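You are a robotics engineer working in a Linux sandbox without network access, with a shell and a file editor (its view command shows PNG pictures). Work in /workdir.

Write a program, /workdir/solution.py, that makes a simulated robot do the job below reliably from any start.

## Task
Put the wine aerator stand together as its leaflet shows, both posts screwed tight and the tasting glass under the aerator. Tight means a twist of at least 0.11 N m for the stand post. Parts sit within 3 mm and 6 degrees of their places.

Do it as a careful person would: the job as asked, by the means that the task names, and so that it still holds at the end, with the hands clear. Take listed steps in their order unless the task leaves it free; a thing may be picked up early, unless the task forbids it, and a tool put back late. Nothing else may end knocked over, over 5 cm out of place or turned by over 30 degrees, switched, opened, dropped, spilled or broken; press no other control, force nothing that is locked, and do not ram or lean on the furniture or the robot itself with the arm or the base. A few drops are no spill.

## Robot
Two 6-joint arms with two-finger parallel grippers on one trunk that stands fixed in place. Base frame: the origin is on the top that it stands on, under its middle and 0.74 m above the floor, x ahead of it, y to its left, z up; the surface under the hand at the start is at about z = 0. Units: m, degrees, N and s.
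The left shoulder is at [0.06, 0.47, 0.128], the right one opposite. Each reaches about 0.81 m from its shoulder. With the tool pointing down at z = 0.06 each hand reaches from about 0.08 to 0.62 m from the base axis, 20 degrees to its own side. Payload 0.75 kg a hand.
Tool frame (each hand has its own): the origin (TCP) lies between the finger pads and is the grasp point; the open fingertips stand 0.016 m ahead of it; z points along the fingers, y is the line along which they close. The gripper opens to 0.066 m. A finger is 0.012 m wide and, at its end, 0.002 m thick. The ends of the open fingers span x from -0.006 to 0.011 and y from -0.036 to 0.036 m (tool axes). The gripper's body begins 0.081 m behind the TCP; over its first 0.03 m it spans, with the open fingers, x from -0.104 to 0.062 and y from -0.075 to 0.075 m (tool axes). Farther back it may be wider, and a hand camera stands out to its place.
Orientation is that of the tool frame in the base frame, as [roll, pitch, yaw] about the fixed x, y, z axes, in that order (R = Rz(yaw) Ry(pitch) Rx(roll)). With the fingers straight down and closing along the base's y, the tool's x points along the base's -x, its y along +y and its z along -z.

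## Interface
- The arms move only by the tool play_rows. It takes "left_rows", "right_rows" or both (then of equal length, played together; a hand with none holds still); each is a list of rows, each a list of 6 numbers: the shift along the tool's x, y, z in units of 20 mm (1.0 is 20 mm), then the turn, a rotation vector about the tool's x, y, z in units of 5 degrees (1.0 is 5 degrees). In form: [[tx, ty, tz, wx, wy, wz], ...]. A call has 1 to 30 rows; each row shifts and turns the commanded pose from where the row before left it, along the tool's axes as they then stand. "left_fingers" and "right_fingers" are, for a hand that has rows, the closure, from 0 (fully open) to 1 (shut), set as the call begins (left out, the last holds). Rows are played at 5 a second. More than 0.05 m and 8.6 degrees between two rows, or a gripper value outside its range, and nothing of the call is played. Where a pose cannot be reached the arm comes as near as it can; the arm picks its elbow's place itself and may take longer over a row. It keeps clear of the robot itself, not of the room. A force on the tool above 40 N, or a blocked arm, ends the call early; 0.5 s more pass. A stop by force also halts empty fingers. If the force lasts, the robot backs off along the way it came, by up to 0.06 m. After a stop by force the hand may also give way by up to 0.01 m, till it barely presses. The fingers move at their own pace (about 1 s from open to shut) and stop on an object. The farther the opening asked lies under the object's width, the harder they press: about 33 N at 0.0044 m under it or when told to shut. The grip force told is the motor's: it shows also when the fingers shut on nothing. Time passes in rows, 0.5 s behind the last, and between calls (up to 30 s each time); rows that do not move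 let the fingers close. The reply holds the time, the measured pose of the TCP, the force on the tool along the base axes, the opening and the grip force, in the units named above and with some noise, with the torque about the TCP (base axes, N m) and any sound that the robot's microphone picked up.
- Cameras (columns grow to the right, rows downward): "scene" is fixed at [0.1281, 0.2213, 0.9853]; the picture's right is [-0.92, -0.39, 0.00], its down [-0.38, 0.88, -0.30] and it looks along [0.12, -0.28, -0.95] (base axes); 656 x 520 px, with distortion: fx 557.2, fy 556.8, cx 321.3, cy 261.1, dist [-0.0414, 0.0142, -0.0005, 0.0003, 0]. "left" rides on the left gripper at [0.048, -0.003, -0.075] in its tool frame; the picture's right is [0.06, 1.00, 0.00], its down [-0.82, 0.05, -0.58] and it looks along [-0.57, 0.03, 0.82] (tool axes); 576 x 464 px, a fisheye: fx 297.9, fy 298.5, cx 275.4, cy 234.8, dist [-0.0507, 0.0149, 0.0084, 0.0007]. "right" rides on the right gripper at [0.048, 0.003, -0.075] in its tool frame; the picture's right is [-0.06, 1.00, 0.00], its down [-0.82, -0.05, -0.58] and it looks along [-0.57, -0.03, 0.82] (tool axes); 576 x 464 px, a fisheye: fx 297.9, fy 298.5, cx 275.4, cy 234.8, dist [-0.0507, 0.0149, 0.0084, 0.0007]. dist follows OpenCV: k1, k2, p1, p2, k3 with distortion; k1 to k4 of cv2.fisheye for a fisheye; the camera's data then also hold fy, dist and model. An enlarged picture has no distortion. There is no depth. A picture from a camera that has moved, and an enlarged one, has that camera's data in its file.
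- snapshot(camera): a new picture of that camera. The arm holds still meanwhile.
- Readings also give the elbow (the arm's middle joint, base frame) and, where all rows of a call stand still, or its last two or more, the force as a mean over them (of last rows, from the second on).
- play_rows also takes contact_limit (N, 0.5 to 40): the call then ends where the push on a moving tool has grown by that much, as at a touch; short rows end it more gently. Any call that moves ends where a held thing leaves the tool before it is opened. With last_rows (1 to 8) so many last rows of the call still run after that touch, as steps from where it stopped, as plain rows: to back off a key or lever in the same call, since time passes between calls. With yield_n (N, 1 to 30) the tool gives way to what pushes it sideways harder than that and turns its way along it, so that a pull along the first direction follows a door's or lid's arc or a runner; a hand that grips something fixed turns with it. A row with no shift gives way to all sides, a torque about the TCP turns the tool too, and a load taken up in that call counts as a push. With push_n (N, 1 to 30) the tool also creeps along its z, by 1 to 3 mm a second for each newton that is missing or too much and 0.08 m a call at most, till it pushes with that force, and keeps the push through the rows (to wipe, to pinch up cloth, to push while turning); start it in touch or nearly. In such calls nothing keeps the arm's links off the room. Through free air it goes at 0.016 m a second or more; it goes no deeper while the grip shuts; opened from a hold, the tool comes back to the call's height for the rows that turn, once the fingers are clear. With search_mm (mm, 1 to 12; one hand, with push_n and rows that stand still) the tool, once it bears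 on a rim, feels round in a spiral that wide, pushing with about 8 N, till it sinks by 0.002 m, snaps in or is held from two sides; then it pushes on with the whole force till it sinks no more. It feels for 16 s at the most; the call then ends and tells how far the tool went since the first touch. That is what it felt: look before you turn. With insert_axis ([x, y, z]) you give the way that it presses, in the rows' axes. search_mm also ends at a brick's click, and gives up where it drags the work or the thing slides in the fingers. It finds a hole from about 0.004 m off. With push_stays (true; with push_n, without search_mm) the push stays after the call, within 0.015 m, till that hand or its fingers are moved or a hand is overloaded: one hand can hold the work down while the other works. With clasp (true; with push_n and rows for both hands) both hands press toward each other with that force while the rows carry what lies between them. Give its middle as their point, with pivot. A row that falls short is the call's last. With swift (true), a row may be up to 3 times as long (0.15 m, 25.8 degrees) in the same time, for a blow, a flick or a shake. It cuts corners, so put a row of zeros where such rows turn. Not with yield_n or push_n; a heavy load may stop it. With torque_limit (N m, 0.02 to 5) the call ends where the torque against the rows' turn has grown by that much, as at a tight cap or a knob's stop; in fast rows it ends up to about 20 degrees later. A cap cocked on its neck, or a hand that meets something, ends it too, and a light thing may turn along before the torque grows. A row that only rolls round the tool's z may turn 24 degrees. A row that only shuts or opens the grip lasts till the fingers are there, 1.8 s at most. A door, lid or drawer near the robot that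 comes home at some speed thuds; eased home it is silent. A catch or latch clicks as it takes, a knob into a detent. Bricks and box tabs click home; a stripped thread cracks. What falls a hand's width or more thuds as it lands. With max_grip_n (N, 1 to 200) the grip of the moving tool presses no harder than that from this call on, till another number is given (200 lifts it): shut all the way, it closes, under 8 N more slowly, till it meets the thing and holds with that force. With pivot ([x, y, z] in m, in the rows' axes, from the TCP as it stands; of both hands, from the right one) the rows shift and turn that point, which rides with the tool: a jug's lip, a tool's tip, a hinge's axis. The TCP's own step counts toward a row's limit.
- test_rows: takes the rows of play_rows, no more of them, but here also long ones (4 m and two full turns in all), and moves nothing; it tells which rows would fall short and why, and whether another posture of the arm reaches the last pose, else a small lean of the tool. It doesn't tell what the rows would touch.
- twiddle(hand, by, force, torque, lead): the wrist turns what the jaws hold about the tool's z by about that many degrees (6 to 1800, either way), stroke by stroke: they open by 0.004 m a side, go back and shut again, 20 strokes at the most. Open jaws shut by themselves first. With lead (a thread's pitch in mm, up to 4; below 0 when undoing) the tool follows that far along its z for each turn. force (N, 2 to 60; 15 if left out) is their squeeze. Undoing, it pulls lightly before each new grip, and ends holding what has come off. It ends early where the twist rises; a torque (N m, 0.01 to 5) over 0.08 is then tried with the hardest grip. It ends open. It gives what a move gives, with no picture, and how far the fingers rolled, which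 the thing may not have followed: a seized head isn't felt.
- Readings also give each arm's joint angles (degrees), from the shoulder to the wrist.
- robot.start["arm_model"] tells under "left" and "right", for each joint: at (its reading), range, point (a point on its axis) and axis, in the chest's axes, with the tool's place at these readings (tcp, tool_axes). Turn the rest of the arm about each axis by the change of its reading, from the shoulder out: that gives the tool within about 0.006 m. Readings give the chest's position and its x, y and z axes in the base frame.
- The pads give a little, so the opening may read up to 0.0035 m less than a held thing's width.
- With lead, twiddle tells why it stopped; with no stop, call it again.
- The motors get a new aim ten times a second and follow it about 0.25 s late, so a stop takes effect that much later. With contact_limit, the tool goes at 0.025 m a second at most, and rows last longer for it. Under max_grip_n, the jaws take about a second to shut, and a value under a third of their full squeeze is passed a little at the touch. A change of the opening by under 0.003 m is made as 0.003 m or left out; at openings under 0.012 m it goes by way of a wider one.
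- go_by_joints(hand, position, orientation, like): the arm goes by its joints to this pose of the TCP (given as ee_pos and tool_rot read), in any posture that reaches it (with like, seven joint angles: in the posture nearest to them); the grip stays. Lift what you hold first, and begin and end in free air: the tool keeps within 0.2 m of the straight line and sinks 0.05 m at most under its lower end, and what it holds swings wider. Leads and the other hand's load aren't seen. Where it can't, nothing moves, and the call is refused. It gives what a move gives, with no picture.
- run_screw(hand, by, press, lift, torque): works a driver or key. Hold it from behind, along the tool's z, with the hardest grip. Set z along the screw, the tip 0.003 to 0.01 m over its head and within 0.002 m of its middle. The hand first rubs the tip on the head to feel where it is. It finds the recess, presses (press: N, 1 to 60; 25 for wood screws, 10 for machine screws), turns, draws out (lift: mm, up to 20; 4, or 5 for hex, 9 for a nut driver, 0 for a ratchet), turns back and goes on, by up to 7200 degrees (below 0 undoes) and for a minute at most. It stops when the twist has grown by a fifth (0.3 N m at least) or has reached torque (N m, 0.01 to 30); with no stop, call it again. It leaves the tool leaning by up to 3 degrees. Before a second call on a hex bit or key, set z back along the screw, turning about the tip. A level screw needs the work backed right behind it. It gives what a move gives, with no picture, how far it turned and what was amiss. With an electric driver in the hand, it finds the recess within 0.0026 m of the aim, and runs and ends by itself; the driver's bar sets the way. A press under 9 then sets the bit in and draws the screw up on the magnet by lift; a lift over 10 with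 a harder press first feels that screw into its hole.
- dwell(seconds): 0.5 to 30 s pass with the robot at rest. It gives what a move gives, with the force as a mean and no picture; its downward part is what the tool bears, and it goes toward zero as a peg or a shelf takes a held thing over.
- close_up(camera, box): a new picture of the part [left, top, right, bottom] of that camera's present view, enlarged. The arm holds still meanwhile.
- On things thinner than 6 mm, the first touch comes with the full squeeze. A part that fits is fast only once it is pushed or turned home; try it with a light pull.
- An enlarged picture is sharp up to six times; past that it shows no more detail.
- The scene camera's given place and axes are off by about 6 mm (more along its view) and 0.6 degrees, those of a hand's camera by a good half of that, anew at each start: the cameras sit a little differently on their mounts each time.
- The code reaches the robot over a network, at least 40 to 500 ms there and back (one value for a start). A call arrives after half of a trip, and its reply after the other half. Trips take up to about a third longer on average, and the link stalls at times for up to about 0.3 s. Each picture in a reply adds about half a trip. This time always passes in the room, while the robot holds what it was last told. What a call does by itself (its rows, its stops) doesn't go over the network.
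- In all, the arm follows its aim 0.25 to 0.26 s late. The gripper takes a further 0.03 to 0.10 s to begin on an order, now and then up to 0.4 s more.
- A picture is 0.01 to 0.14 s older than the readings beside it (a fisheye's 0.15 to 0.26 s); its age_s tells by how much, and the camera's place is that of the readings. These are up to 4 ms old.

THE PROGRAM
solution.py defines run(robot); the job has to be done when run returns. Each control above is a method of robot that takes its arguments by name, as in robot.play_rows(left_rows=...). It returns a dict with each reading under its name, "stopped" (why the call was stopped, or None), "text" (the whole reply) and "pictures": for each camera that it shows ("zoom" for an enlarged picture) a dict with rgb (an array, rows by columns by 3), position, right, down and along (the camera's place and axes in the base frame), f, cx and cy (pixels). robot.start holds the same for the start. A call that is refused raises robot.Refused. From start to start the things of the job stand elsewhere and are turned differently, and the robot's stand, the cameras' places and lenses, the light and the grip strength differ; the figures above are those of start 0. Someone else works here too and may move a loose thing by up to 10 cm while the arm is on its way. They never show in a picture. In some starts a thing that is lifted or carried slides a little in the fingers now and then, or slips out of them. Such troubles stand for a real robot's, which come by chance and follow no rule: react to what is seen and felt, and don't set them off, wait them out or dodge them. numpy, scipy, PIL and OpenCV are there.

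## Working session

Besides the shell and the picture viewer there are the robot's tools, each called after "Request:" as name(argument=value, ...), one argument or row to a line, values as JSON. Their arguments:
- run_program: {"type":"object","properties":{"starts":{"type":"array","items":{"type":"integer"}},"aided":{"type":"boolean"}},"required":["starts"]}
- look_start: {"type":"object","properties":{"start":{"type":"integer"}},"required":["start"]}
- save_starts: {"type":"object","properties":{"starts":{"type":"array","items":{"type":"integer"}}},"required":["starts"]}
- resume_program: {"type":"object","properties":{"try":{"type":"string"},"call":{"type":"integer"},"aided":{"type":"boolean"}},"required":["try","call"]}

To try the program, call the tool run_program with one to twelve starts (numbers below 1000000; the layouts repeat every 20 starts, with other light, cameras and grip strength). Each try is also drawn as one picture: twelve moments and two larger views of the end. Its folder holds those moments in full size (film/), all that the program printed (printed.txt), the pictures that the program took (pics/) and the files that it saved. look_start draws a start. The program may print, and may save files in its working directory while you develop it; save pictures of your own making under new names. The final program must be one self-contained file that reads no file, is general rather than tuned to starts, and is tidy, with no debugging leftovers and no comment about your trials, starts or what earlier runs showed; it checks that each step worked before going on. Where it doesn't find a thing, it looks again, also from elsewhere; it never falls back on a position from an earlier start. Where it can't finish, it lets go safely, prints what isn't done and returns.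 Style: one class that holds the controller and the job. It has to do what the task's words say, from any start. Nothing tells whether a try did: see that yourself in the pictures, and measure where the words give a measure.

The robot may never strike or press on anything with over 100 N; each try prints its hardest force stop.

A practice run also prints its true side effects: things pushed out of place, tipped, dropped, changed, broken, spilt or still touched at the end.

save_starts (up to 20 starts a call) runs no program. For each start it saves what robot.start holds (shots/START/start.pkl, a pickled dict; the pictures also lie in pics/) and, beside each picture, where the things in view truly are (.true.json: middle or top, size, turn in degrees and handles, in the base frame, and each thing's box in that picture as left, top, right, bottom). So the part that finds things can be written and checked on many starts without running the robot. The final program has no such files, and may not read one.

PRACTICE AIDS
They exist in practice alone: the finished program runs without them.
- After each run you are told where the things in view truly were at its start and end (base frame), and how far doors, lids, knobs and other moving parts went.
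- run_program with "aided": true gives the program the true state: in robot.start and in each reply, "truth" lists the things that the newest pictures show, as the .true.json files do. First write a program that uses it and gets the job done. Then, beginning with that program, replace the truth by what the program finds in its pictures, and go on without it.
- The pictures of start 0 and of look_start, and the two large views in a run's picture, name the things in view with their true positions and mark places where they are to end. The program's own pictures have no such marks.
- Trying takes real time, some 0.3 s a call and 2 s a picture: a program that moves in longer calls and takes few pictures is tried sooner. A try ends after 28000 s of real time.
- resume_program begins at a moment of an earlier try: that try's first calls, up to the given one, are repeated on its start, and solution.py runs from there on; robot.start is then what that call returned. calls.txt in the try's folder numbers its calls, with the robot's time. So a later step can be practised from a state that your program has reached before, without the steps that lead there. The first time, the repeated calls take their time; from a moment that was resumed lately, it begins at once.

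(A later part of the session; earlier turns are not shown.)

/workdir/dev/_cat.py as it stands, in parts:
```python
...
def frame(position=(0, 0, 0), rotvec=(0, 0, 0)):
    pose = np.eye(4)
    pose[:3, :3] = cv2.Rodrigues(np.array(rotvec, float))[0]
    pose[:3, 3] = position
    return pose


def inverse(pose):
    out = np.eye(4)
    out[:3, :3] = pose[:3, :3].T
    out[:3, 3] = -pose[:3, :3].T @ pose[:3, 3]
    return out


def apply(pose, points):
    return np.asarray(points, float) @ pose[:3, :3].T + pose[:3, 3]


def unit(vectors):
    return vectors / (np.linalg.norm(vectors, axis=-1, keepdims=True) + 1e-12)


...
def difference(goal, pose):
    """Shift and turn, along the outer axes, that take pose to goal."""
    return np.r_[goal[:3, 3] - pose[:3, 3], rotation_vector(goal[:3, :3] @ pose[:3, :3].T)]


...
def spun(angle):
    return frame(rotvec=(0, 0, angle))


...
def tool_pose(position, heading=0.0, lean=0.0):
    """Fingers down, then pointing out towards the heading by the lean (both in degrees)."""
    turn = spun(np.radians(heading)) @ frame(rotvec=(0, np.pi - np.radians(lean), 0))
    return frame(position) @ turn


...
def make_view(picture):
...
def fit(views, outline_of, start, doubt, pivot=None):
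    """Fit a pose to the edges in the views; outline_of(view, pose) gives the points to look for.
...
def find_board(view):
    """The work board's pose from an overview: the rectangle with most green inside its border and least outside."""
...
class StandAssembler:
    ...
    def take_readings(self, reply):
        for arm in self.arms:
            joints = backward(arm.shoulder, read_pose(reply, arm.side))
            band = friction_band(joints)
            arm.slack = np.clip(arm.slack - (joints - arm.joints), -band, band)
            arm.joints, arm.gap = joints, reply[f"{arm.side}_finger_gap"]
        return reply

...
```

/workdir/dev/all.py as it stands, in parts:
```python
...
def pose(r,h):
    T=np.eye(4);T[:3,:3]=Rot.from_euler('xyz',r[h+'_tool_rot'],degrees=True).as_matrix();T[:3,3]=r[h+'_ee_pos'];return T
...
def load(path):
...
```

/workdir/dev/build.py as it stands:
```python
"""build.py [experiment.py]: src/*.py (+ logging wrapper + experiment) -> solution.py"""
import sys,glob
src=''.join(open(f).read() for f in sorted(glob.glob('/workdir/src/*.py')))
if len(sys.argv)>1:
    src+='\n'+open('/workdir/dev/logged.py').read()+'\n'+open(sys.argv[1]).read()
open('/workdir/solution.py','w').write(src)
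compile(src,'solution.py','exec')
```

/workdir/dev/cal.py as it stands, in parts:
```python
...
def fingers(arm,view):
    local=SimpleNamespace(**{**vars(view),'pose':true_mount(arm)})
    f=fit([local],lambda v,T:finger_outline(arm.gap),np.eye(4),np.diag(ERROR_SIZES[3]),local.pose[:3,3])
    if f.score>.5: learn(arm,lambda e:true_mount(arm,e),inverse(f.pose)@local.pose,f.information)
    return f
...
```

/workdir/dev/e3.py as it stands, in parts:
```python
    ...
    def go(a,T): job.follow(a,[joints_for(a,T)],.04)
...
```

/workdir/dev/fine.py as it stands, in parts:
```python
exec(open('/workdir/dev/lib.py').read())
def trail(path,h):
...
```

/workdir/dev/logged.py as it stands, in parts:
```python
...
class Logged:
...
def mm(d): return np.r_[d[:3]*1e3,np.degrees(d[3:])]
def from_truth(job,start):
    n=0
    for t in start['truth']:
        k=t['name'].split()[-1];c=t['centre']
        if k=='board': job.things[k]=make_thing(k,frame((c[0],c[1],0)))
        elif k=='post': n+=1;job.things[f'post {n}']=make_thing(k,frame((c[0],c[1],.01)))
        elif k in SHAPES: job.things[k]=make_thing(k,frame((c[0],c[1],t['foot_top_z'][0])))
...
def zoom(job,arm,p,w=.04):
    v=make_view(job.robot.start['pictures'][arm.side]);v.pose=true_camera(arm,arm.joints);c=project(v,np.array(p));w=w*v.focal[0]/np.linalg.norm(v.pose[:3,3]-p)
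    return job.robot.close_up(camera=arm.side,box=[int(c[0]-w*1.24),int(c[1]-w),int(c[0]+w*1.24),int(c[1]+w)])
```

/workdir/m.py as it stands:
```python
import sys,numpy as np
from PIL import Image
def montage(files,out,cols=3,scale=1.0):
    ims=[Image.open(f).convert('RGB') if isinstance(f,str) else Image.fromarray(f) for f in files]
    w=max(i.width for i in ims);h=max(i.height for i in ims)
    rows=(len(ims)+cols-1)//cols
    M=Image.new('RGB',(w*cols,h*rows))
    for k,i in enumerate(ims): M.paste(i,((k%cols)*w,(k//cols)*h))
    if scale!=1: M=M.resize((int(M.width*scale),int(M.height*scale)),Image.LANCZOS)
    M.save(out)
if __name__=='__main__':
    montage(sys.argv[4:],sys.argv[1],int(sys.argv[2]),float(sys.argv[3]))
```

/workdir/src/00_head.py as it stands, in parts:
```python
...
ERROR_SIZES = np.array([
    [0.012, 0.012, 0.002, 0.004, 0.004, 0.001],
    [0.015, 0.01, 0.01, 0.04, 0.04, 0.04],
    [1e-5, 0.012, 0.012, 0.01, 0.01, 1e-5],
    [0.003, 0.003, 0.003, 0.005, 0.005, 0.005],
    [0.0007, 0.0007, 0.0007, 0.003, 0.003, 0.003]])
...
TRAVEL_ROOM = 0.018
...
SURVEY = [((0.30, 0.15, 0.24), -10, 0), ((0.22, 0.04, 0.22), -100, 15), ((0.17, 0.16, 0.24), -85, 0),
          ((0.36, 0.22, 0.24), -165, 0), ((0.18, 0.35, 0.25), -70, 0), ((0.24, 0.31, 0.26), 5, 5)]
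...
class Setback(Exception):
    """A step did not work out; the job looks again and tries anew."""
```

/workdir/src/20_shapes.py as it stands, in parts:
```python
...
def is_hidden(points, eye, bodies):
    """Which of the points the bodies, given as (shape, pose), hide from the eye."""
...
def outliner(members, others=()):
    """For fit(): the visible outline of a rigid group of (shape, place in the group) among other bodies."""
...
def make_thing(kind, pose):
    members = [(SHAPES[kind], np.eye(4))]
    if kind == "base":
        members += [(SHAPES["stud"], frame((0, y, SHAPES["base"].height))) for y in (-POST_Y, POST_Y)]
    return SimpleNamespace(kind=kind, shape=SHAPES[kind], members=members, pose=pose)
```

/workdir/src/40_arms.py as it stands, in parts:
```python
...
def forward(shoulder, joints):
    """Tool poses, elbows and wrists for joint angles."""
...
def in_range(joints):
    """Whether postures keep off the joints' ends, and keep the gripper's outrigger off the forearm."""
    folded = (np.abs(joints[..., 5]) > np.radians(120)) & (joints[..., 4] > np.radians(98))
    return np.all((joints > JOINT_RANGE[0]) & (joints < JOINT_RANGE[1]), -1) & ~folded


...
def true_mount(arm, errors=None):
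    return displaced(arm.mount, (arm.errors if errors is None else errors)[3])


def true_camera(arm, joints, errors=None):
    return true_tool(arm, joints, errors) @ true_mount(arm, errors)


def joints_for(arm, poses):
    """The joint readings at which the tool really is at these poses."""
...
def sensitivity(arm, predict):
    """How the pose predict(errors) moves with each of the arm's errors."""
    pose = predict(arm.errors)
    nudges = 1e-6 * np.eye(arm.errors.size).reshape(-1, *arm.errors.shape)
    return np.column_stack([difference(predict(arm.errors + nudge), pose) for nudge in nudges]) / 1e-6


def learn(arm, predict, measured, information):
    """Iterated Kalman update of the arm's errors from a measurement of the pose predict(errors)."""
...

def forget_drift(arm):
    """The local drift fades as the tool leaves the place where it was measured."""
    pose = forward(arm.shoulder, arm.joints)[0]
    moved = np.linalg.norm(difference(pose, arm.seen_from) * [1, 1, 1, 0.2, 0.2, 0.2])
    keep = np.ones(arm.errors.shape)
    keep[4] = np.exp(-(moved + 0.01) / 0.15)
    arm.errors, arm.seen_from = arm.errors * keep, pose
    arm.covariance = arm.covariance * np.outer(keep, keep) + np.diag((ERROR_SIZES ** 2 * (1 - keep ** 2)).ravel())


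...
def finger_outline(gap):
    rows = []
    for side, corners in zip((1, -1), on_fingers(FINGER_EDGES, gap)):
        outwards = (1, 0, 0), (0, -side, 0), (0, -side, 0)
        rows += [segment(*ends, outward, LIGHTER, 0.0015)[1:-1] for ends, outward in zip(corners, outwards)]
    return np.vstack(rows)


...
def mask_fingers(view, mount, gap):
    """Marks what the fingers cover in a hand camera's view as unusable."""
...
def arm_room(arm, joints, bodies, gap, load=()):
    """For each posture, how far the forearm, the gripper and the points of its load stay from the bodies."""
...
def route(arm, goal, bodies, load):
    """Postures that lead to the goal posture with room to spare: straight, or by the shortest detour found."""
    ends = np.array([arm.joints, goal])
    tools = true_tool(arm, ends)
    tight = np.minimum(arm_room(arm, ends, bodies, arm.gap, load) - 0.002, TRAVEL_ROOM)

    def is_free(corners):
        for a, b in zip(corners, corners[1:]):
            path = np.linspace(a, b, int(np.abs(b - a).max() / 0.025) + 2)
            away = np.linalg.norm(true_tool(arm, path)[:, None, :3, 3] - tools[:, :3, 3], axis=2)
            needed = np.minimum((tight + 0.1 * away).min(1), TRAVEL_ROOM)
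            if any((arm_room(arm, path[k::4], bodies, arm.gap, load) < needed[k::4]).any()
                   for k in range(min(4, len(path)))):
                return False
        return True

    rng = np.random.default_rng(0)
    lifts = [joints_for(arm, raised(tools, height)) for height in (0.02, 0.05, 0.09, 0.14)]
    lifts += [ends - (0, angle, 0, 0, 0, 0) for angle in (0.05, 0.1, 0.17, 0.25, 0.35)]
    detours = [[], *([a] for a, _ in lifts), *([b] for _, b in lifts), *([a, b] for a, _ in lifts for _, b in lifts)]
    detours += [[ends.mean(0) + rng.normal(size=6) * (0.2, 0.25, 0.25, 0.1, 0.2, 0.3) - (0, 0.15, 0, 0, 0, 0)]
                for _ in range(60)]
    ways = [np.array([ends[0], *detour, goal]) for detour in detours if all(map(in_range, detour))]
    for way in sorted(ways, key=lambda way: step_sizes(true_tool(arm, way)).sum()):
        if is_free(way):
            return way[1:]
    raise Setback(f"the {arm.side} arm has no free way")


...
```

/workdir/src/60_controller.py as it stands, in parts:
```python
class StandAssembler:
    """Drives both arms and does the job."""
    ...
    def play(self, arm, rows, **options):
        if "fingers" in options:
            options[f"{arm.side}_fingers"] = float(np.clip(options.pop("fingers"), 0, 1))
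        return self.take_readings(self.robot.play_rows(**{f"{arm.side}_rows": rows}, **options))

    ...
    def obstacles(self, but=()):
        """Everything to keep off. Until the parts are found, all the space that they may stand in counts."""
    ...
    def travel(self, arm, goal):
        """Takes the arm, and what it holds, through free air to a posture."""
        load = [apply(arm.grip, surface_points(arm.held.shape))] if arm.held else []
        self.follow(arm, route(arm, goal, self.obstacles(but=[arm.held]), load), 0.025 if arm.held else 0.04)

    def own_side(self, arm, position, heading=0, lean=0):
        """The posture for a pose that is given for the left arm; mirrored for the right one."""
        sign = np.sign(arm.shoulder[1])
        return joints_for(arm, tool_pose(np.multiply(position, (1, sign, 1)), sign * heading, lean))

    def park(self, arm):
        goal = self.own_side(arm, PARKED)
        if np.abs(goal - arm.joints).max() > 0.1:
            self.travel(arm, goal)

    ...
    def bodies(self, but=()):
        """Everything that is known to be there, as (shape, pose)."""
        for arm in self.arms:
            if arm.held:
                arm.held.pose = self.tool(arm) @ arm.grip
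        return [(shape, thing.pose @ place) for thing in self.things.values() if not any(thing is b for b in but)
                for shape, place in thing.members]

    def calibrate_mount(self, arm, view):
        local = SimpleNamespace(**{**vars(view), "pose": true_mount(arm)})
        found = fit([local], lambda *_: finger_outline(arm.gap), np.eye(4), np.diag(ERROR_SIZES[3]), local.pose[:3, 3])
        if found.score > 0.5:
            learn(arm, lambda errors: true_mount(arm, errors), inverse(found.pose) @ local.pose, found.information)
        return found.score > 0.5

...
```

View /workdir/v/a.png

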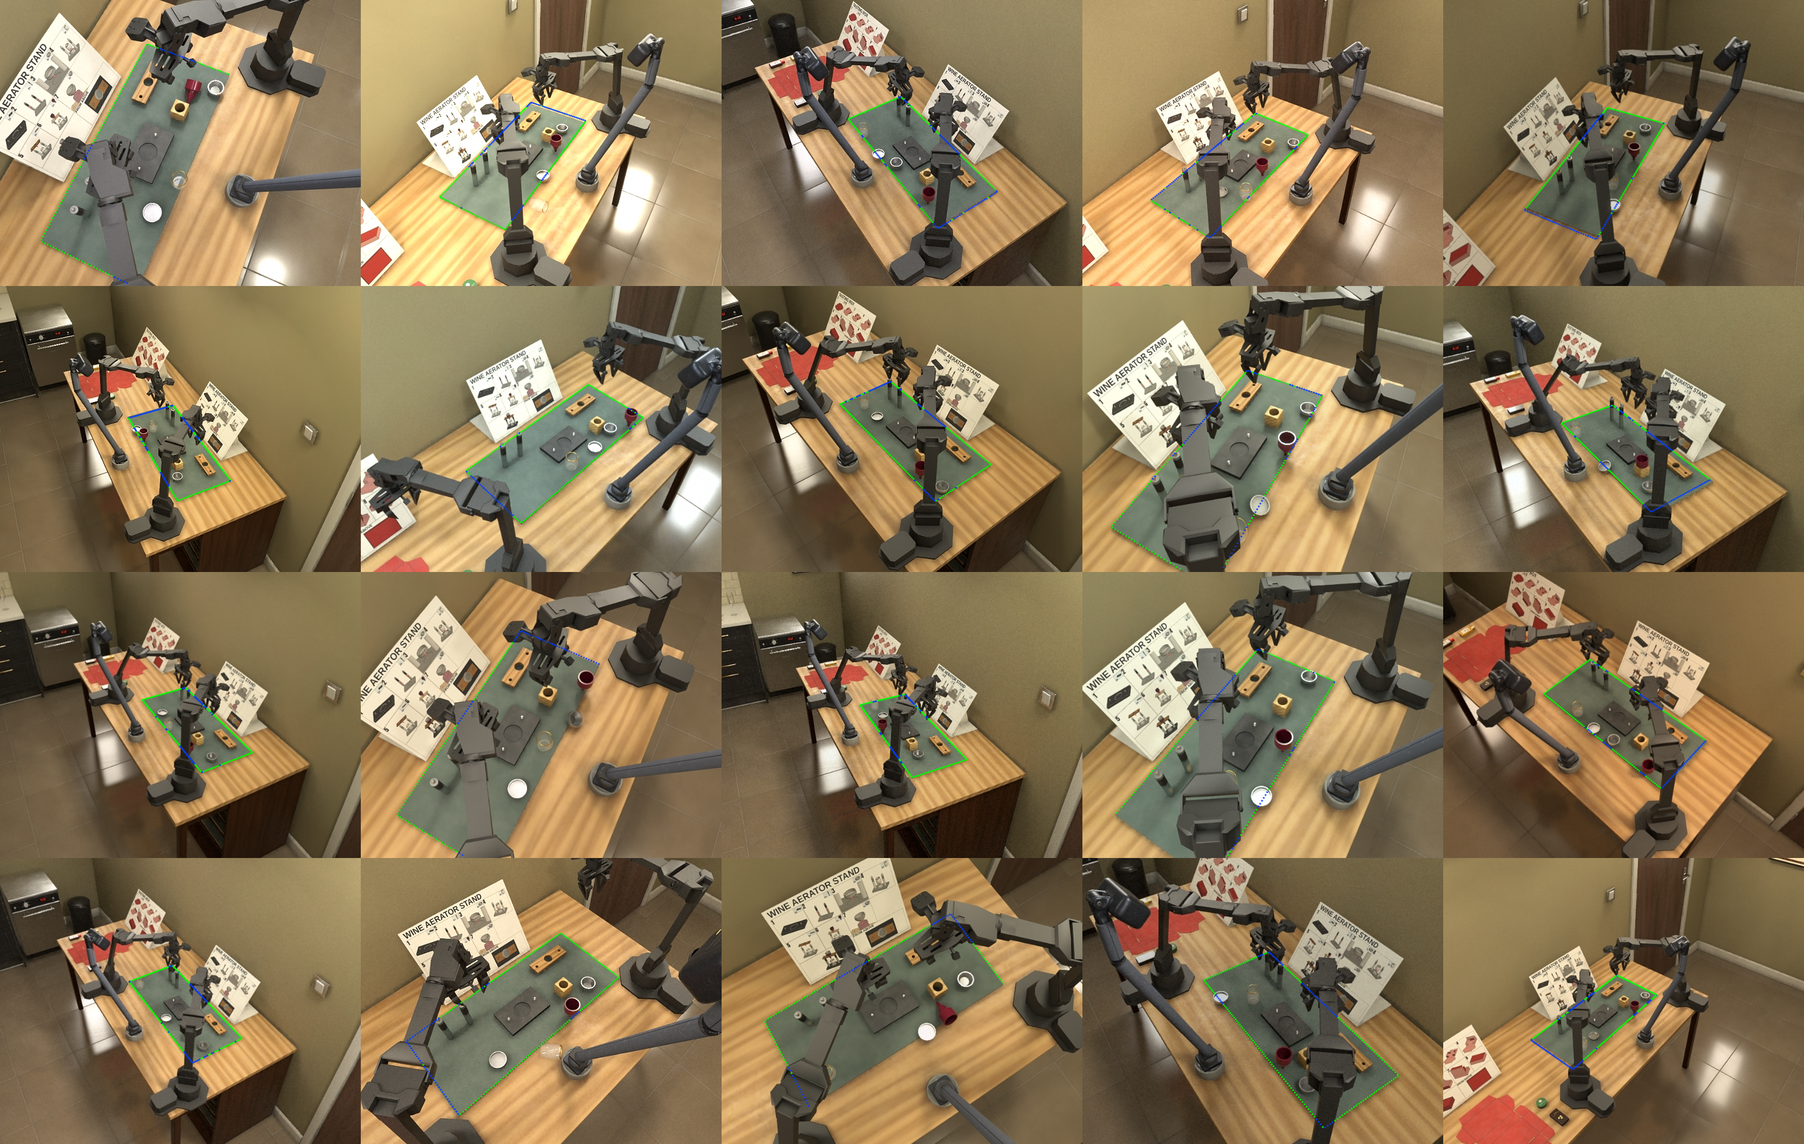

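```bash
cd /workdir; python3 - <<'E'
s=open('/workdir/src/40_arms.py').read()
s=s.replace('''def forget_drift(arm):''','''def forget_drift(arm, joints):''').replace('''    pose = forward(arm.shoulder, arm.joints)[0]
    moved''','''    pose = forward(arm.shoulder, joints)[0]
    moved''')
open('/workdir/src/40_arms.py','w').write(s)
s=open('/workdir/src/00_head.py').read()
s=s.replace("[0.012, 0.012, 0.002,","[0.004, 0.004, 0.002,")
open('/workdir/src/00_head.py','w').write(s)
s=open('/workdir/src/60_controller.py').read()
i=s.index("    def calibrate_mount")
s=s[:i]+'''    def shoot(self, arm):
        """A picture from the resting hand, placed by what is known of the arm."""
        self.play(arm, [[0.0] * 6])
        view = make_view(self.robot.snapshot(camera=arm.side)["pictures"][arm.side])
        view.arm, view.joints, view.gap, view.frame = arm, arm.joints, arm.gap, view.usable
        return view

    def calibrate_mount(self, arm, views):
        """Finds out how the camera sits on the gripper from where it sees the fingers."""
        mount = true_mount(arm)
        local = [SimpleNamespace(**{**vars(view), "pose": mount, "usable": view.frame}) for view in views]
        found = fit(local, lambda view, _: finger_outline(view.gap), np.eye(4), np.diag(ERROR_SIZES[3]), mount[:3, 3])
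        if found.score > 0.4:
            learn(arm, lambda errors: true_mount(arm, errors), inverse(found.pose) @ mount,
                  found.information / len(views))

    def locate(self, view):
        """Places a hand camera's view by the board and the base in it, and learns the arm's errors from that."""
        def camera(errors):
            return true_camera(arm, view.joints, errors)

        arm = view.arm
        forget_drift(arm, view.joints)
        view.pose, view.usable = camera(arm.errors), view.frame.copy()
        mask_fingers(view, true_mount(arm), view.gap)
        slope = sensitivity(arm, camera)
        marks = [self.things[name] for name in ("board", "base") if name in self.things]
        members = [(shape, thing.pose @ place) for thing in marks for shape, place in thing.members]
        found = fit([view], outliner(members, self.bodies(but=marks)), np.eye(4),
                    np.linalg.cholesky(slope @ arm.covariance @ slope.T), view.pose[:3, 3])
        view.score = found.score
        if found.score > 0.35:
            learn(arm, camera, inverse(found.pose) @ view.pose, found.information)
            view.pose = camera(arm.errors)
        return view

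    def look(self, arm):
        return self.locate(self.shoot(arm))

    def survey(self):
        """Pictures of the whole work area from both hands."""
        views = []
        for arm in self.arms:
            for place in SURVEY:
                self.travel(arm, self.own_side(arm, *place))
                views.append(self.shoot(arm))
            self.park(arm)
        return views

    def calibrate(self, views, board_doubt):
        """Learns both arms' errors afresh from the views, and moves the board to where the arms agree that it is."""
        for arm in self.arms:
            sizes = ERROR_SIZES.copy()
            sizes[0, :2] += board_doubt
            arm.errors, arm.covariance = np.zeros(sizes.shape), np.diag(sizes.ravel() ** 2)
            self.calibrate_mount(arm, [view for view in views if view.arm is arm])
        for view in views:
            self.locate(view)
        for view in views:
            self.locate(view)
        if board_doubt:
            left, right = (arm.errors[0, :2] for arm in self.arms)
            turn = (left[0] - right[0]) / (self.arms[0].shoulder[1] - self.arms[1].shoulder[1])
            board = self.things["board"]
            board.pose = spun(turn) @ frame((*-(left + right) / 2, 0)) @ board.pose
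'''
open('/workdir/src/60_controller.py','w').write(s)
E
cat > dev/e4.py <<'E'
def run(robot):
    robot=Logged(robot);job=StandAssembler(robot)
    job.things['board']=make_thing('board',find_board(make_view(robot.start['pictures']['scene'])).pose)
    views=job.survey()
    robot.snapshot(camera='scene')
    job.calibrate(views,.02);a=np.array([v.score for v in views]);job.calibrate(views,0)
    print(mm(difference(job.things['board'].pose,np.eye(4))),a.min().round(2),np.array([v.score for v in views]))
E
python3 dev/build.py dev/e4.py
```

```text
(no output)
```

Request:
run_program(
  starts=[0,9,16,6],
  aided=true,
)

```text
start 0: the program ran to its end; ended at 60 s after 39 calls; force stops 0; side effects: none; picture: runs/012_start0/film.png
truly, at the start (base frame, m): steel drip dish middle [0.23, 0.171, 0.018], turned -107.0 degrees; stemless tasting glass middle [0.191, 0.051, 0.046], turned 41.0 degrees; oak bridge middle [0.429, -0.23, 0.026], turned -90.0 degrees; wine aerator middle [0.275, -0.249, 0.03], turned -178.0 degrees; sediment strainer middle [0.204, -0.301, 0.023], turned 33.0 degrees; stand post middle [0.414, 0.17, 0.084], turned -90.0 degrees; stand post middle [0.414, 0.255, 0.084], turned -90.0 degrees; slate stand base middle [0.324, 0.0, 0.024], turned -90.0 degrees; aerator stand work board middle [0.344, 0.0, 0.031], turned -90.0 degrees; aerator stand leaflet middle [0.632, -0.013, 0.133], turned -90.0 degrees
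truly, at the end (base frame, m): steel drip dish middle [0.23, 0.171, 0.018], turned -107.0 degrees; stemless tasting glass middle [0.191, 0.051, 0.046], turned 41.0 degrees; oak bridge middle [0.429, -0.23, 0.026], turned -90.0 degrees; wine aerator middle [0.275, -0.249, 0.03], turned -178.0 degrees; sediment strainer middle [0.204, -0.301, 0.023], turned 33.0 degrees; stand post middle [0.414, 0.17, 0.084], turned -90.0 degrees; stand post middle [0.414, 0.255, 0.084], turned -90.0 degrees; sealed tea tin middle [0.154, 0.645, 0.011], turned -90.0 degrees; chocolate carton middle [0.034, 0.645, 0.01], turned -90.0 degrees
[343.96   0.42   0.     0.     0.     0.2 ] 0.49 [0.68 0.5  0.52 0.71 0.54 0.68 0.64 0.65 0.58 0.69 0.58 0.66]

start 9: the program ran to its end; ended at 58 s after 39 calls; force stops 0; side effects: none; picture: runs/012_start9/film.png
truly, at the start (base frame, m): steel drip dish middle [0.125, -0.046, 0.017], turned -47.0 degrees; stemless tasting glass middle [0.135, 0.233, 0.046], turned -79.0 degrees; oak bridge middle [0.379, -0.23, 0.026], turned -90.0 degrees; wine aerator middle [0.234, -0.17, 0.055], turned -90.0 degrees; sediment strainer middle [0.198, -0.266, 0.023], turned -29.0 degrees; stand post middle [0.364, 0.17, 0.084], turned -90.0 degrees; stand post middle [0.364, 0.255, 0.084], turned -90.0 degrees; slate stand base middle [0.274, 0.0, 0.024], turned -90.0 degrees; aerator stand work board middle [0.294, 0.0, 0.031], turned -90.0 degrees; aerator stand leaflet middle [0.583, -0.029, 0.133], turned -92.0 degrees
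truly, at the end (base frame, m): steel drip dish middle [0.125, -0.046, 0.017], turned -47.0 degrees; stemless tasting glass middle [0.135, 0.233, 0.046], turned -79.0 degrees; oak bridge middle [0.379, -0.23, 0.026], turned -90.0 degrees; wine aerator middle [0.234, -0.17, 0.055], turned -90.0 degrees; sediment strainer middle [0.198, -0.266, 0.023], turned -29.0 degrees; stand post middle [0.364, 0.17, 0.084], turned -90.0 degrees; stand post middle [0.364, 0.255, 0.084], turned -90.0 degrees; sealed tea tin middle [0.104, 0.645, 0.011], turned -90.0 degrees
[293.05   4.36   0.     0.     0.     0.42] 0.51 [0.64 0.6  0.58 0.66 0.54 0.65 0.7  0.55 0.51 0.62 0.54 0.72]

start 16: the program ran to its end; ended at 62 s after 39 calls; force stops 0; side effects: none; picture: runs/012_start16/film.png
truly, at the start (base frame, m): steel drip dish middle [0.184, 0.183, 0.018], turned 177.0 degrees; stemless tasting glass middle [0.087, 0.035, 0.027], turned 89.0 degrees; oak bridge middle [0.379, -0.23, 0.026], turned -90.0 degrees; wine aerator middle [0.142, -0.117, 0.053], turned -38.0 degrees; sediment strainer middle [0.187, -0.259, 0.023], turned -90.0 degrees; stand post middle [0.364, 0.17, 0.084], turned -90.0 degrees; stand post middle [0.364, 0.255, 0.084], turned -90.0 degrees; slate stand base middle [0.274, 0.0, 0.024], turned -90.0 degrees; aerator stand work board middle [0.294, 0.0, 0.031], turned -90.0 degrees; aerator stand leaflet middle [0.582, -0.016, 0.133], turned -92.0 degrees
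truly, at the end (base frame, m): steel drip dish middle [0.184, 0.183, 0.018], turned 177.0 degrees; stemless tasting glass middle [0.087, 0.035, 0.027], turned 89.0 degrees; oak bridge middle [0.379, -0.23, 0.026], turned -90.0 degrees; wine aerator middle [0.142, -0.117, 0.053], turned -38.0 degrees; sediment strainer middle [0.187, -0.259, 0.023], turned -90.0 degrees; stand post middle [0.364, 0.17, 0.084], turned -90.0 degrees; stand post middle [0.364, 0.255, 0.084], turned -90.0 degrees; sealed tea tin middle [0.104, 0.645, 0.011], turned -90.0 degrees
[288.84  -2.11   0.     0.     0.    -0.49] 0.55 [0.67 0.59 0.58 0.72 0.58 0.67 0.7  0.63 0.56 0.68 0.57 0.69]

start 6: the program ran to its end; ended at 69 s after 39 calls; force stops 0; side effects: none; picture: runs/012_start6/film.png
truly, at the start (base frame, m): steel drip dish middle [0.216, -0.126, 0.018], turned 126.0 degrees; stemless tasting glass middle [0.22, 0.02, 0.046], turned 84.0 degrees; oak bridge middle [0.429, -0.28, 0.026], turned -90.0 degrees; wine aerator middle [0.196, -0.34, 0.053], turned 131.0 degrees; sediment strainer middle [0.234, -0.251, 0.023], turned 2.0 degrees; stand post middle [0.414, 0.12, 0.084], turned -90.0 degrees; stand post middle [0.414, 0.205, 0.084], turned -90.0 degrees; tasting box leaflet middle [0.552, 0.81, 0.133], turned -90.0 degrees; sealed tea tin middle [0.154, 0.595, 0.011], turned -90.0 degrees; slate stand base middle [0.324, -0.05, 0.024], turned -90.0 degrees; aerator stand work board middle [0.344, -0.05, 0.031], turned -90.0 degrees
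truly, at the end (base frame, m): steel drip dish middle [0.216, -0.126, 0.018], turned 126.0 degrees; stemless tasting glass middle [0.22, 0.02, 0.046], turned 84.0 degrees; oak bridge middle [0.429, -0.28, 0.026], turned -90.0 degrees; wine aerator middle [0.196, -0.34, 0.053], turned 131.0 degrees; sediment strainer middle [0.234, -0.251, 0.023], turned 2.0 degrees; stand post middle [0.414, 0.12, 0.084], turned -90.0 degrees; stand post middle [0.414, 0.205, 0.084], turned -90.0 degrees; sealed tea tin middle [0.154, 0.595, 0.011], turned -90.0 degrees; chocolate carton middle [0.034, 0.595, 0.01], turned -90.0 degrees
[341.62 -49.09   0.     0.     0.     0.01] 0.53 [0.61 0.59 0.65 0.7  0.58 0.69 0.64 0.66 0.53 0.64 0.57 0.6 ]
```

```bash
cd /workdir; cat >> dev/lib.py <<'E'
def replay(path):
    """job + survey views from a logged run"""
    L=load(path+'/log.pkl');job=StandAssembler(SimpleNamespace(start=L[0][2]));views=[]
    for e in L[1:]:
        if e[0]=='play_rows': job.take_readings(e[2])
        elif e[0]=='snapshot' and e[1]['camera']!='scene':
            arm=job.arms[e[1]['camera']=='right'];v=make_view(e[2]['pictures'][arm.side]);v.arm,v.joints,v.gap,v.frame=arm,arm.joints,arm.gap,v.usable;v.note=e[3];views.append(v)
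    job.things['board']=make_thing('board',find_board(make_view(L[0][2]['pictures']['scene'])).pose)
    job.calibrate(views[:12],.02);job.calibrate(views[:12],0)
    return job,views,L
def mm(d): return np.r_[d[:3]*1e3,np.degrees(d[3:])]
E
cat > /tmp/a.py <<'E'
exec(open('/workdir/dev/lib.py').read())
job,views,L=replay('runs/012_start16')
montage([v.rgb.astype(np.uint8) for v in views],'v/a.png',4,.8)
E
python3 /tmp/a.py
```

```text
(no output)
```

View /workdir/v/a.png

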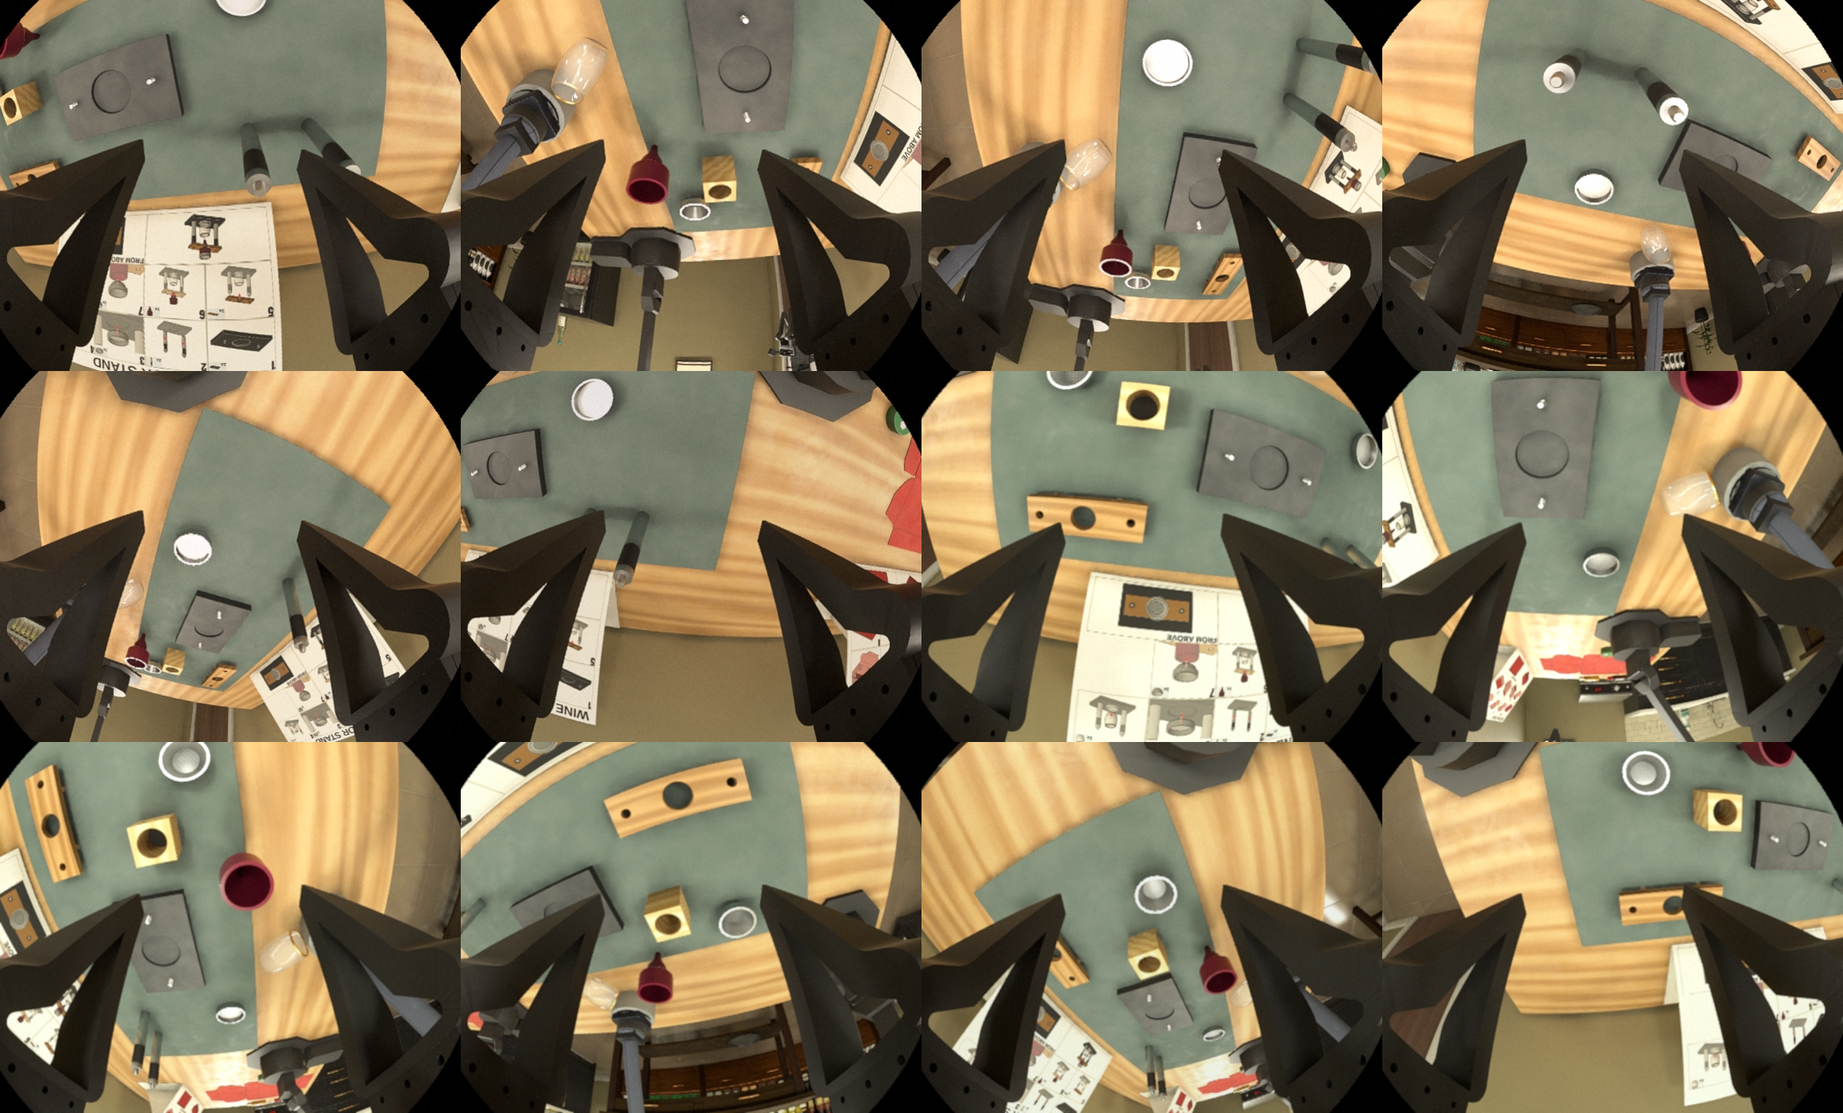

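```bash
cd /workdir; cat >> src/60_controller.py <<'E'

    def inspect(self, arm, target, count, distance=0.09):
        """Up to so many close pictures of a point, from directions as different as the arm can manage."""
        tools = np.array([tool_pose(target, heading, lean) @ spun(np.radians(roll)) @ frame((-0.012, 0, -distance))
                          for heading in range(0, 360, 30) for lean in (0, 20, 40) for roll in (0, 90, 180, 270)
                          if lean or not roll])
        joints = joints_for(arm, tools)
        tools, joints = tools[in_range(joints)], joints[in_range(joints)]
        eyes = (tools @ true_mount(arm))[:, :3, 3]
        blocked = [is_hidden(target[None] + 0.04 * unit(eye - target), eye, self.bodies())[0] for eye in eyes]
        cost = 0.05 * np.abs(joints - arm.joints).max(1) + np.array(blocked)
        cost[arm_room(arm, joints, self.obstacles(), arm.gap) < TRAVEL_ROOM] = np.inf
        views = []
        while len(views) < count and np.isfinite(cost).any():
            best = np.argmin(cost)
            cost[best] = np.inf
            try:
                self.travel(arm, joints[best])
            except Blocked:
                continue
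            views.append(self.look(arm))
            cost += np.exp(4 * (unit(eyes - target) @ unit(eyes[best] - target) - 1))
        return views
E
python3 - <<'E'
s=open('/workdir/src/00_head.py').read()
s+='''
class Blocked(Setback):
    """The arm has no way to where it should go."""

'''
open('/workdir/src/00_head.py','w').write(s)
s=open('/workdir/src/40_arms.py').read()
s=s.replace('raise Setback(f"the {arm.side} arm has no free way")','raise Blocked(f"the {arm.side} arm has no free way")')
open('/workdir/src/40_arms.py','w').write(s)
E
cat > dev/e5.py <<'E'
def run(robot):
    robot=Logged(robot);job=StandAssembler(robot)
    job.things['board']=make_thing('board',find_board(make_view(robot.start['pictures']['scene'])).pose)
    views=job.survey();job.calibrate(views,.02)
    from_truth(job,robot.start);B=job.things['base'].pose
    job.things['block']=make_thing('block',B@frame((-.04,-.17,0)))
    job.calibrate(views,0)
    look=job.look
    for name in('post 1','dish','glass','base','aerator','strainer','block','bridge'):
        t=job.things[name];p=apply(t.pose,(0,0,t.shape.height*.6));arm=job.arms[int(p[1]<-.005)];job.park(job.arms[int(p[1]>=-.005)])
        def lk(arm):
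            robot.note=name;v=look(arm);zoom(job,arm,p,t.shape.reach*1.1);return v
        job.look=lk
        print(name,len(job.inspect(arm,p,5,.1 if t.shape.reach>.06 else .08)))
E
python3 dev/build.py dev/e5.py
```

```text
(no output)
```

Request:
run_program(
  starts=[3],
  aided=true,
)

```text
start 3: the program crashed; ended at 79 s after 42 calls; force stops 0; side effects: none; picture: runs/013_start3/film.png
truly, at the start (base frame, m): steel drip dish middle [0.288, 0.186, 0.018], turned 96.0 degrees; stemless tasting glass middle [0.183, 0.145, 0.046], turned 70.0 degrees; oak bridge middle [0.429, -0.23, 0.026], turned -90.0 degrees; wine aerator middle [0.206, -0.009, 0.053], turned -123.0 degrees; sediment strainer middle [0.197, -0.265, 0.023], turned -153.0 degrees; stand post middle [0.414, 0.17, 0.084], turned -90.0 degrees; stand post middle [0.414, 0.255, 0.084], turned -90.0 degrees; slate stand base middle [0.324, 0.0, 0.024], turned -90.0 degrees; aerator stand work board middle [0.344, 0.0, 0.031], turned -90.0 degrees; aerator stand leaflet middle [0.632, -0.084, 0.133], turned -92.0 degrees
truly, at the end (base frame, m): steel drip dish middle [0.288, 0.186, 0.018], turned 96.0 degrees; stemless tasting glass middle [0.183, 0.145, 0.046], turned 70.0 degrees; oak bridge middle [0.429, -0.23, 0.026], turned -90.0 degrees; wine aerator middle [0.206, -0.009, 0.053], turned -123.0 degrees; sediment strainer middle [0.197, -0.265, 0.023], turned -153.0 degrees; stand post middle [0.414, 0.17, 0.084], turned -90.0 degrees; stand post middle [0.414, 0.255, 0.084], turned -90.0 degrees; slate stand base middle [0.324, 0.0, 0.024], turned -90.0 degrees; aerator stand work board middle [0.344, 0.0, 0.031], turned -90.0 degrees;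 aerator stand leaflet middle [0.632, -0.084, 0.133], turned -92.0 degrees
Traceback (most recent call last):
  File "solution.py", line 930, in run
    print(name,len(job.inspect(arm,p,5,.1 if t.shape.reach>.06 else .08)))
                   ~~~~~~~~~~~^^^^^^^^^^^^^^^^^^^^^^^^^^^^^^^^^^^^^^^^^^
  File "solution.py", line 884, in inspect
    views.append(self.look(arm))
                 ~~~~~~~~~^^^^^
  File "solution.py", line 928, in lk
    robot.note=name;v=look(arm);zoom(job,arm,p,t.shape.reach*1.1);return v
                                ~~~~^^^^^^^^^^^^^^^^^^^^^^^^^^^^^
  File "solution.py", line 915, in zoom
    return job.robot.close_up(camera=arm.side,box=[int(c[0]-w*1.24),int(c[1]-w),int(c[0]+w*1.24),int(c[1]+w)])
           ~~~~~~~~~~~~~~~~~~^^^^^^^^^^^^^^^^^^^^^^^^^^^^^^^^^^^^^^^^^^^^^^^^^^^^^^^^^^^^^^^^^^^^^^^^^^^^^^^^^
  File "solution.py", line 900, in f
    r=getattr(s.r,n)(**k); s.add(n,k,r); return r
Refused: -17 is not a number from 0 to 464
```

```bash
cd /workdir; python3 dev/build.py dev/e4.py
```

```text
(no output)
```

Request:
run_program(
  starts=[1,8,11,17,2,15],
  aided=true,
)

```text
start 1: the program ran to its end; ended at 59 s after 39 calls; force stops 0; side effects: none; picture: runs/014_start1/film.png
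truly, at the start (base frame, m): steel drip dish middle [0.184, 0.067, 0.018], turned -57.0 degrees; stemless tasting glass middle [0.12, 0.227, 0.028], turned 80.0 degrees; oak bridge middle [0.429, -0.23, 0.026], turned -90.0 degrees; wine aerator middle [0.213, -0.111, 0.053], turned 159.0 degrees; sediment strainer middle [0.252, -0.258, 0.023], turned 121.0 degrees; stand post middle [0.414, 0.17, 0.084], turned -90.0 degrees; stand post middle [0.414, 0.255, 0.084], turned -90.0 degrees; slate stand base middle [0.324, 0.0, 0.024], turned -90.0 degrees; aerator stand work board middle [0.344, 0.0, 0.031], turned -90.0 degrees; aerator stand leaflet middle [0.625, 0.054, 0.133], turned -90.0 degrees
truly, at the end (base frame, m): steel drip dish middle [0.184, 0.067, 0.018], turned -57.0 degrees; stemless tasting glass middle [0.12, 0.227, 0.028], turned 80.0 degrees; oak bridge middle [0.429, -0.23, 0.026], turned -90.0 degrees; wine aerator middle [0.213, -0.111, 0.053], turned 159.0 degrees; sediment strainer middle [0.252, -0.258, 0.023], turned 121.0 degrees; stand post middle [0.414, 0.17, 0.084], turned -90.0 degrees; stand post middle [0.414, 0.255, 0.084], turned -90.0 degrees; sealed tea tin middle [0.154, 0.645, 0.011], turned -90.0 degrees; chocolate carton middle [0.034, 0.645, 0.01], turned -90.0 degrees
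[346.21  -0.48   0.     0.     0.    -0.28] 0.4 [0.62 0.52 0.61 0.69 0.52 0.64 0.56 0.57 0.4  0.65 0.48 0.63]

start 8: the program ran to its end; ended at 59 s after 39 calls; force stops 0; side effects: none; picture: runs/014_start8/film.png
truly, at the start (base frame, m): steel drip dish middle [0.177, 0.141, 0.018], turned -160.0 degrees; stemless tasting glass middle [0.185, 0.246, 0.046], turned 113.0 degrees; oak bridge middle [0.429, -0.23, 0.026], turned -90.0 degrees; wine aerator middle [0.188, -0.061, 0.053], turned 9.0 degrees; sediment strainer middle [0.197, -0.268, 0.023], turned 160.0 degrees; stand post middle [0.414, 0.17, 0.084], turned -90.0 degrees; stand post middle [0.414, 0.255, 0.084], turned -90.0 degrees; slate stand base middle [0.324, 0.0, 0.024], turned -90.0 degrees; aerator stand work board middle [0.344, 0.0, 0.031], turned -90.0 degrees; aerator stand leaflet middle [0.622, -0.033, 0.133], turned -90.0 degrees
truly, at the end (base frame, m): steel drip dish middle [0.177, 0.141, 0.018], turned -160.0 degrees; stemless tasting glass middle [0.185, 0.246, 0.046], turned 113.0 degrees; oak bridge middle [0.429, -0.23, 0.026], turned -90.0 degrees; wine aerator middle [0.188, -0.061, 0.053], turned 9.0 degrees; sediment strainer middle [0.197, -0.268, 0.023], turned 160.0 degrees; stand post middle [0.414, 0.17, 0.084], turned -90.0 degrees; stand post middle [0.414, 0.255, 0.084], turned -90.0 degrees; sealed tea tin middle [0.154, 0.645, 0.011], turned -90.0 degrees; chocolate carton middle [0.034, 0.645, 0.01], turned -90.0 degrees
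[347.5    8.71   0.     0.     0.     1.17] 0.42 [0.65 0.43 0.5  0.65 0.46 0.59 0.55 0.52 0.65 0.65 0.58 0.65]

start 11: the program ran to its end; ended at 62 s after 39 calls; force stops 0; side effects: none; picture: runs/014_start11/film.png
truly, at the start (base frame, m): steel drip dish middle [0.225, 0.149, 0.018], turned 99.0 degrees; stemless tasting glass middle [0.217, -0.014, 0.046], turned -81.0 degrees; oak bridge middle [0.429, -0.23, 0.026], turned -90.0 degrees; wine aerator middle [0.191, -0.262, 0.053], turned 23.0 degrees; sediment strainer middle [0.171, -0.14, 0.021], turned -18.0 degrees; stand post middle [0.414, 0.17, 0.084], turned -90.0 degrees; stand post middle [0.414, 0.255, 0.084], turned -90.0 degrees; slate stand base middle [0.324, 0.0, 0.024], turned -90.0 degrees; aerator stand work board middle [0.344, 0.0, 0.031], turned -90.0 degrees; aerator stand leaflet middle [0.631, 0.001, 0.133], turned -88.0 degrees
truly, at the end (base frame, m): steel drip dish middle [0.225, 0.149, 0.018], turned 99.0 degrees; stemless tasting glass middle [0.217, -0.014, 0.046], turned -81.0 degrees; oak bridge middle [0.429, -0.23, 0.026], turned -90.0 degrees; wine aerator middle [0.191, -0.262, 0.053], turned 23.0 degrees; sediment strainer middle [0.171, -0.14, 0.021], turned -18.0 degrees; stand post middle [0.414, 0.17, 0.084], turned -90.0 degrees; stand post middle [0.414, 0.255, 0.084], turned -90.0 degrees; sealed tea tin middle [0.154, 0.645, 0.011], turned -90.0 degrees; chocolate carton middle [0.034, 0.645, 0.01], turned -90.0 degrees
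[343.83   4.37   0.     0.     0.     0.29] 0.49 [0.66 0.49 0.59 0.74 0.63 0.66 0.65 0.62 0.51 0.65 0.51 0.54]

start 17: the program ran to its end; ended at 57 s after 39 calls; force stops 0; side effects: none; picture: runs/014_start17/film.png
truly, at the start (base frame, m): steel drip dish middle [0.181, -0.062, 0.018], turned -15.0 degrees; stemless tasting glass middle [0.235, 0.278, 0.046], turned -101.0 degrees; oak bridge middle [0.429, -0.23, 0.026], turned -90.0 degrees; wine aerator middle [0.209, -0.148, 0.03], turned -88.0 degrees; sediment strainer middle [0.261, -0.273, 0.023], turned 111.0 degrees; stand post middle [0.414, 0.17, 0.084], turned -90.0 degrees; stand post middle [0.414, 0.255, 0.084], turned -90.0 degrees; slate stand base middle [0.324, 0.0, 0.024], turned -90.0 degrees; aerator stand work board middle [0.344, 0.0, 0.031], turned -90.0 degrees; aerator stand leaflet middle [0.635, -0.019, 0.133], turned -90.0 degrees
truly, at the end (base frame, m): steel drip dish middle [0.181, -0.062, 0.018], turned -15.0 degrees; stemless tasting glass middle [0.235, 0.278, 0.046], turned -101.0 degrees; oak bridge middle [0.429, -0.23, 0.026], turned -90.0 degrees; wine aerator middle [0.209, -0.148, 0.03], turned -88.0 degrees; sediment strainer middle [0.261, -0.273, 0.023], turned 111.0 degrees; stand post middle [0.414, 0.17, 0.084], turned -90.0 degrees; stand post middle [0.414, 0.255, 0.084], turned -90.0 degrees; sealed tea tin middle [0.154, 0.645, 0.011], turned -90.0 degrees; chocolate carton middle [0.034, 0.645, 0.01], turned -90.0 degrees
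[342.94  -1.56   0.     0.     0.    -0.09] 0.52 [0.6  0.53 0.64 0.72 0.64 0.66 0.71 0.63 0.59 0.66 0.56 0.64]

start 2: the program ran to its end; ended at 61 s after 39 calls; force stops 0; side effects: none; picture: runs/014_start2/film.png
truly, at the start (base frame, m): steel drip dish middle [0.131, 0.077, 0.018], turned -25.0 degrees; stemless tasting glass middle [0.136, 0.23, 0.046], turned 103.0 degrees; oak bridge middle [0.379, -0.23, 0.026], turned -90.0 degrees; wine aerator middle [0.167, -0.272, 0.053], turned -145.0 degrees; sediment strainer middle [0.169, -0.021, 0.023], turned -168.0 degrees; stand post middle [0.364, 0.17, 0.084], turned -90.0 degrees; stand post middle [0.364, 0.255, 0.084], turned -90.0 degrees; slate stand base middle [0.274, 0.0, 0.024], turned -90.0 degrees; aerator stand work board middle [0.294, 0.0, 0.031], turned -90.0 degrees; aerator stand leaflet middle [0.577, -0.001, 0.133], turned -89.0 degrees
truly, at the end (base frame, m): steel drip dish middle [0.131, 0.077, 0.018], turned -25.0 degrees; stemless tasting glass middle [0.136, 0.23, 0.046], turned 103.0 degrees; oak bridge middle [0.379, -0.23, 0.026], turned -90.0 degrees; wine aerator middle [0.167, -0.272, 0.053], turned -145.0 degrees; sediment strainer middle [0.169, -0.021, 0.023], turned -168.0 degrees; stand post middle [0.364, 0.17, 0.084], turned -90.0 degrees; stand post middle [0.364, 0.255, 0.084], turned -90.0 degrees; sealed tea tin middle [0.104, 0.645, 0.011], turned -90.0 degrees
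[292.11   5.01   0.     0.     0.     0.46] 0.56 [0.63 0.58 0.57 0.63 0.58 0.64 0.73 0.6  0.58 0.66 0.62 0.74]

start 15: the program ran to its end; ended at 58 s after 39 calls; force stops 0; side effects: none; picture: runs/014_start15/film.png
truly, at the start (base frame, m): steel drip dish middle [0.214, 0.009, 0.018], turned 103.0 degrees; stemless tasting glass middle [0.209, 0.341, 0.046], turned -168.0 degrees; oak bridge middle [0.429, -0.18, 0.026], turned -90.0 degrees; wine aerator middle [0.247, -0.212, 0.053], turned 0.0 degrees; sediment strainer middle [0.28, -0.286, 0.023], turned 97.0 degrees; stand post middle [0.414, 0.22, 0.084], turned -90.0 degrees; stand post middle [0.414, 0.305, 0.084], turned -90.0 degrees; slate stand base middle [0.324, 0.05, 0.024], turned -90.0 degrees; aerator stand work board middle [0.344, 0.05, 0.031], turned -90.0 degrees; aerator stand leaflet middle [0.631, -0.014, 0.133], turned -90.0 degrees
truly, at the end (base frame, m): steel drip dish middle [0.214, 0.009, 0.018], turned 103.0 degrees; stemless tasting glass middle [0.209, 0.341, 0.046], turned -168.0 degrees; oak bridge middle [0.429, -0.18, 0.026], turned -90.0 degrees; wine aerator middle [0.247, -0.212, 0.053], turned 0.0 degrees; sediment strainer middle [0.28, -0.286, 0.023], turned 97.0 degrees; stand post middle [0.414, 0.22, 0.084], turned -90.0 degrees; stand post middle [0.414, 0.305, 0.084], turned -90.0 degrees; sealed tea tin middle [0.154, 0.695, 0.011], turned -90.0 degrees; chocolate carton middle [0.034, 0.695, 0.01], turned -90.0 degrees
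[337.6   46.8    0.     0.     0.    -0.34] 0.46 [0.71 0.6  0.46 0.7  0.61 0.65 0.67 0.6  0.5  0.61 0.57 0.62]
```

```bash
cd /workdir; python3 - <<'E'
s=open('dev/logged.py').read()
s=s.replace("    return job.robot.close_up(camera=arm.side,","    w=min(w,200);c=np.clip(c,(w*1.24+1,w+1),(575-w*1.24,463-w))\n    return job.robot.close_up(camera=arm.side,")
open('dev/logged.py','w').write(s)
E
python3 dev/build.py dev/e5.py
```

```text
(no output)
```

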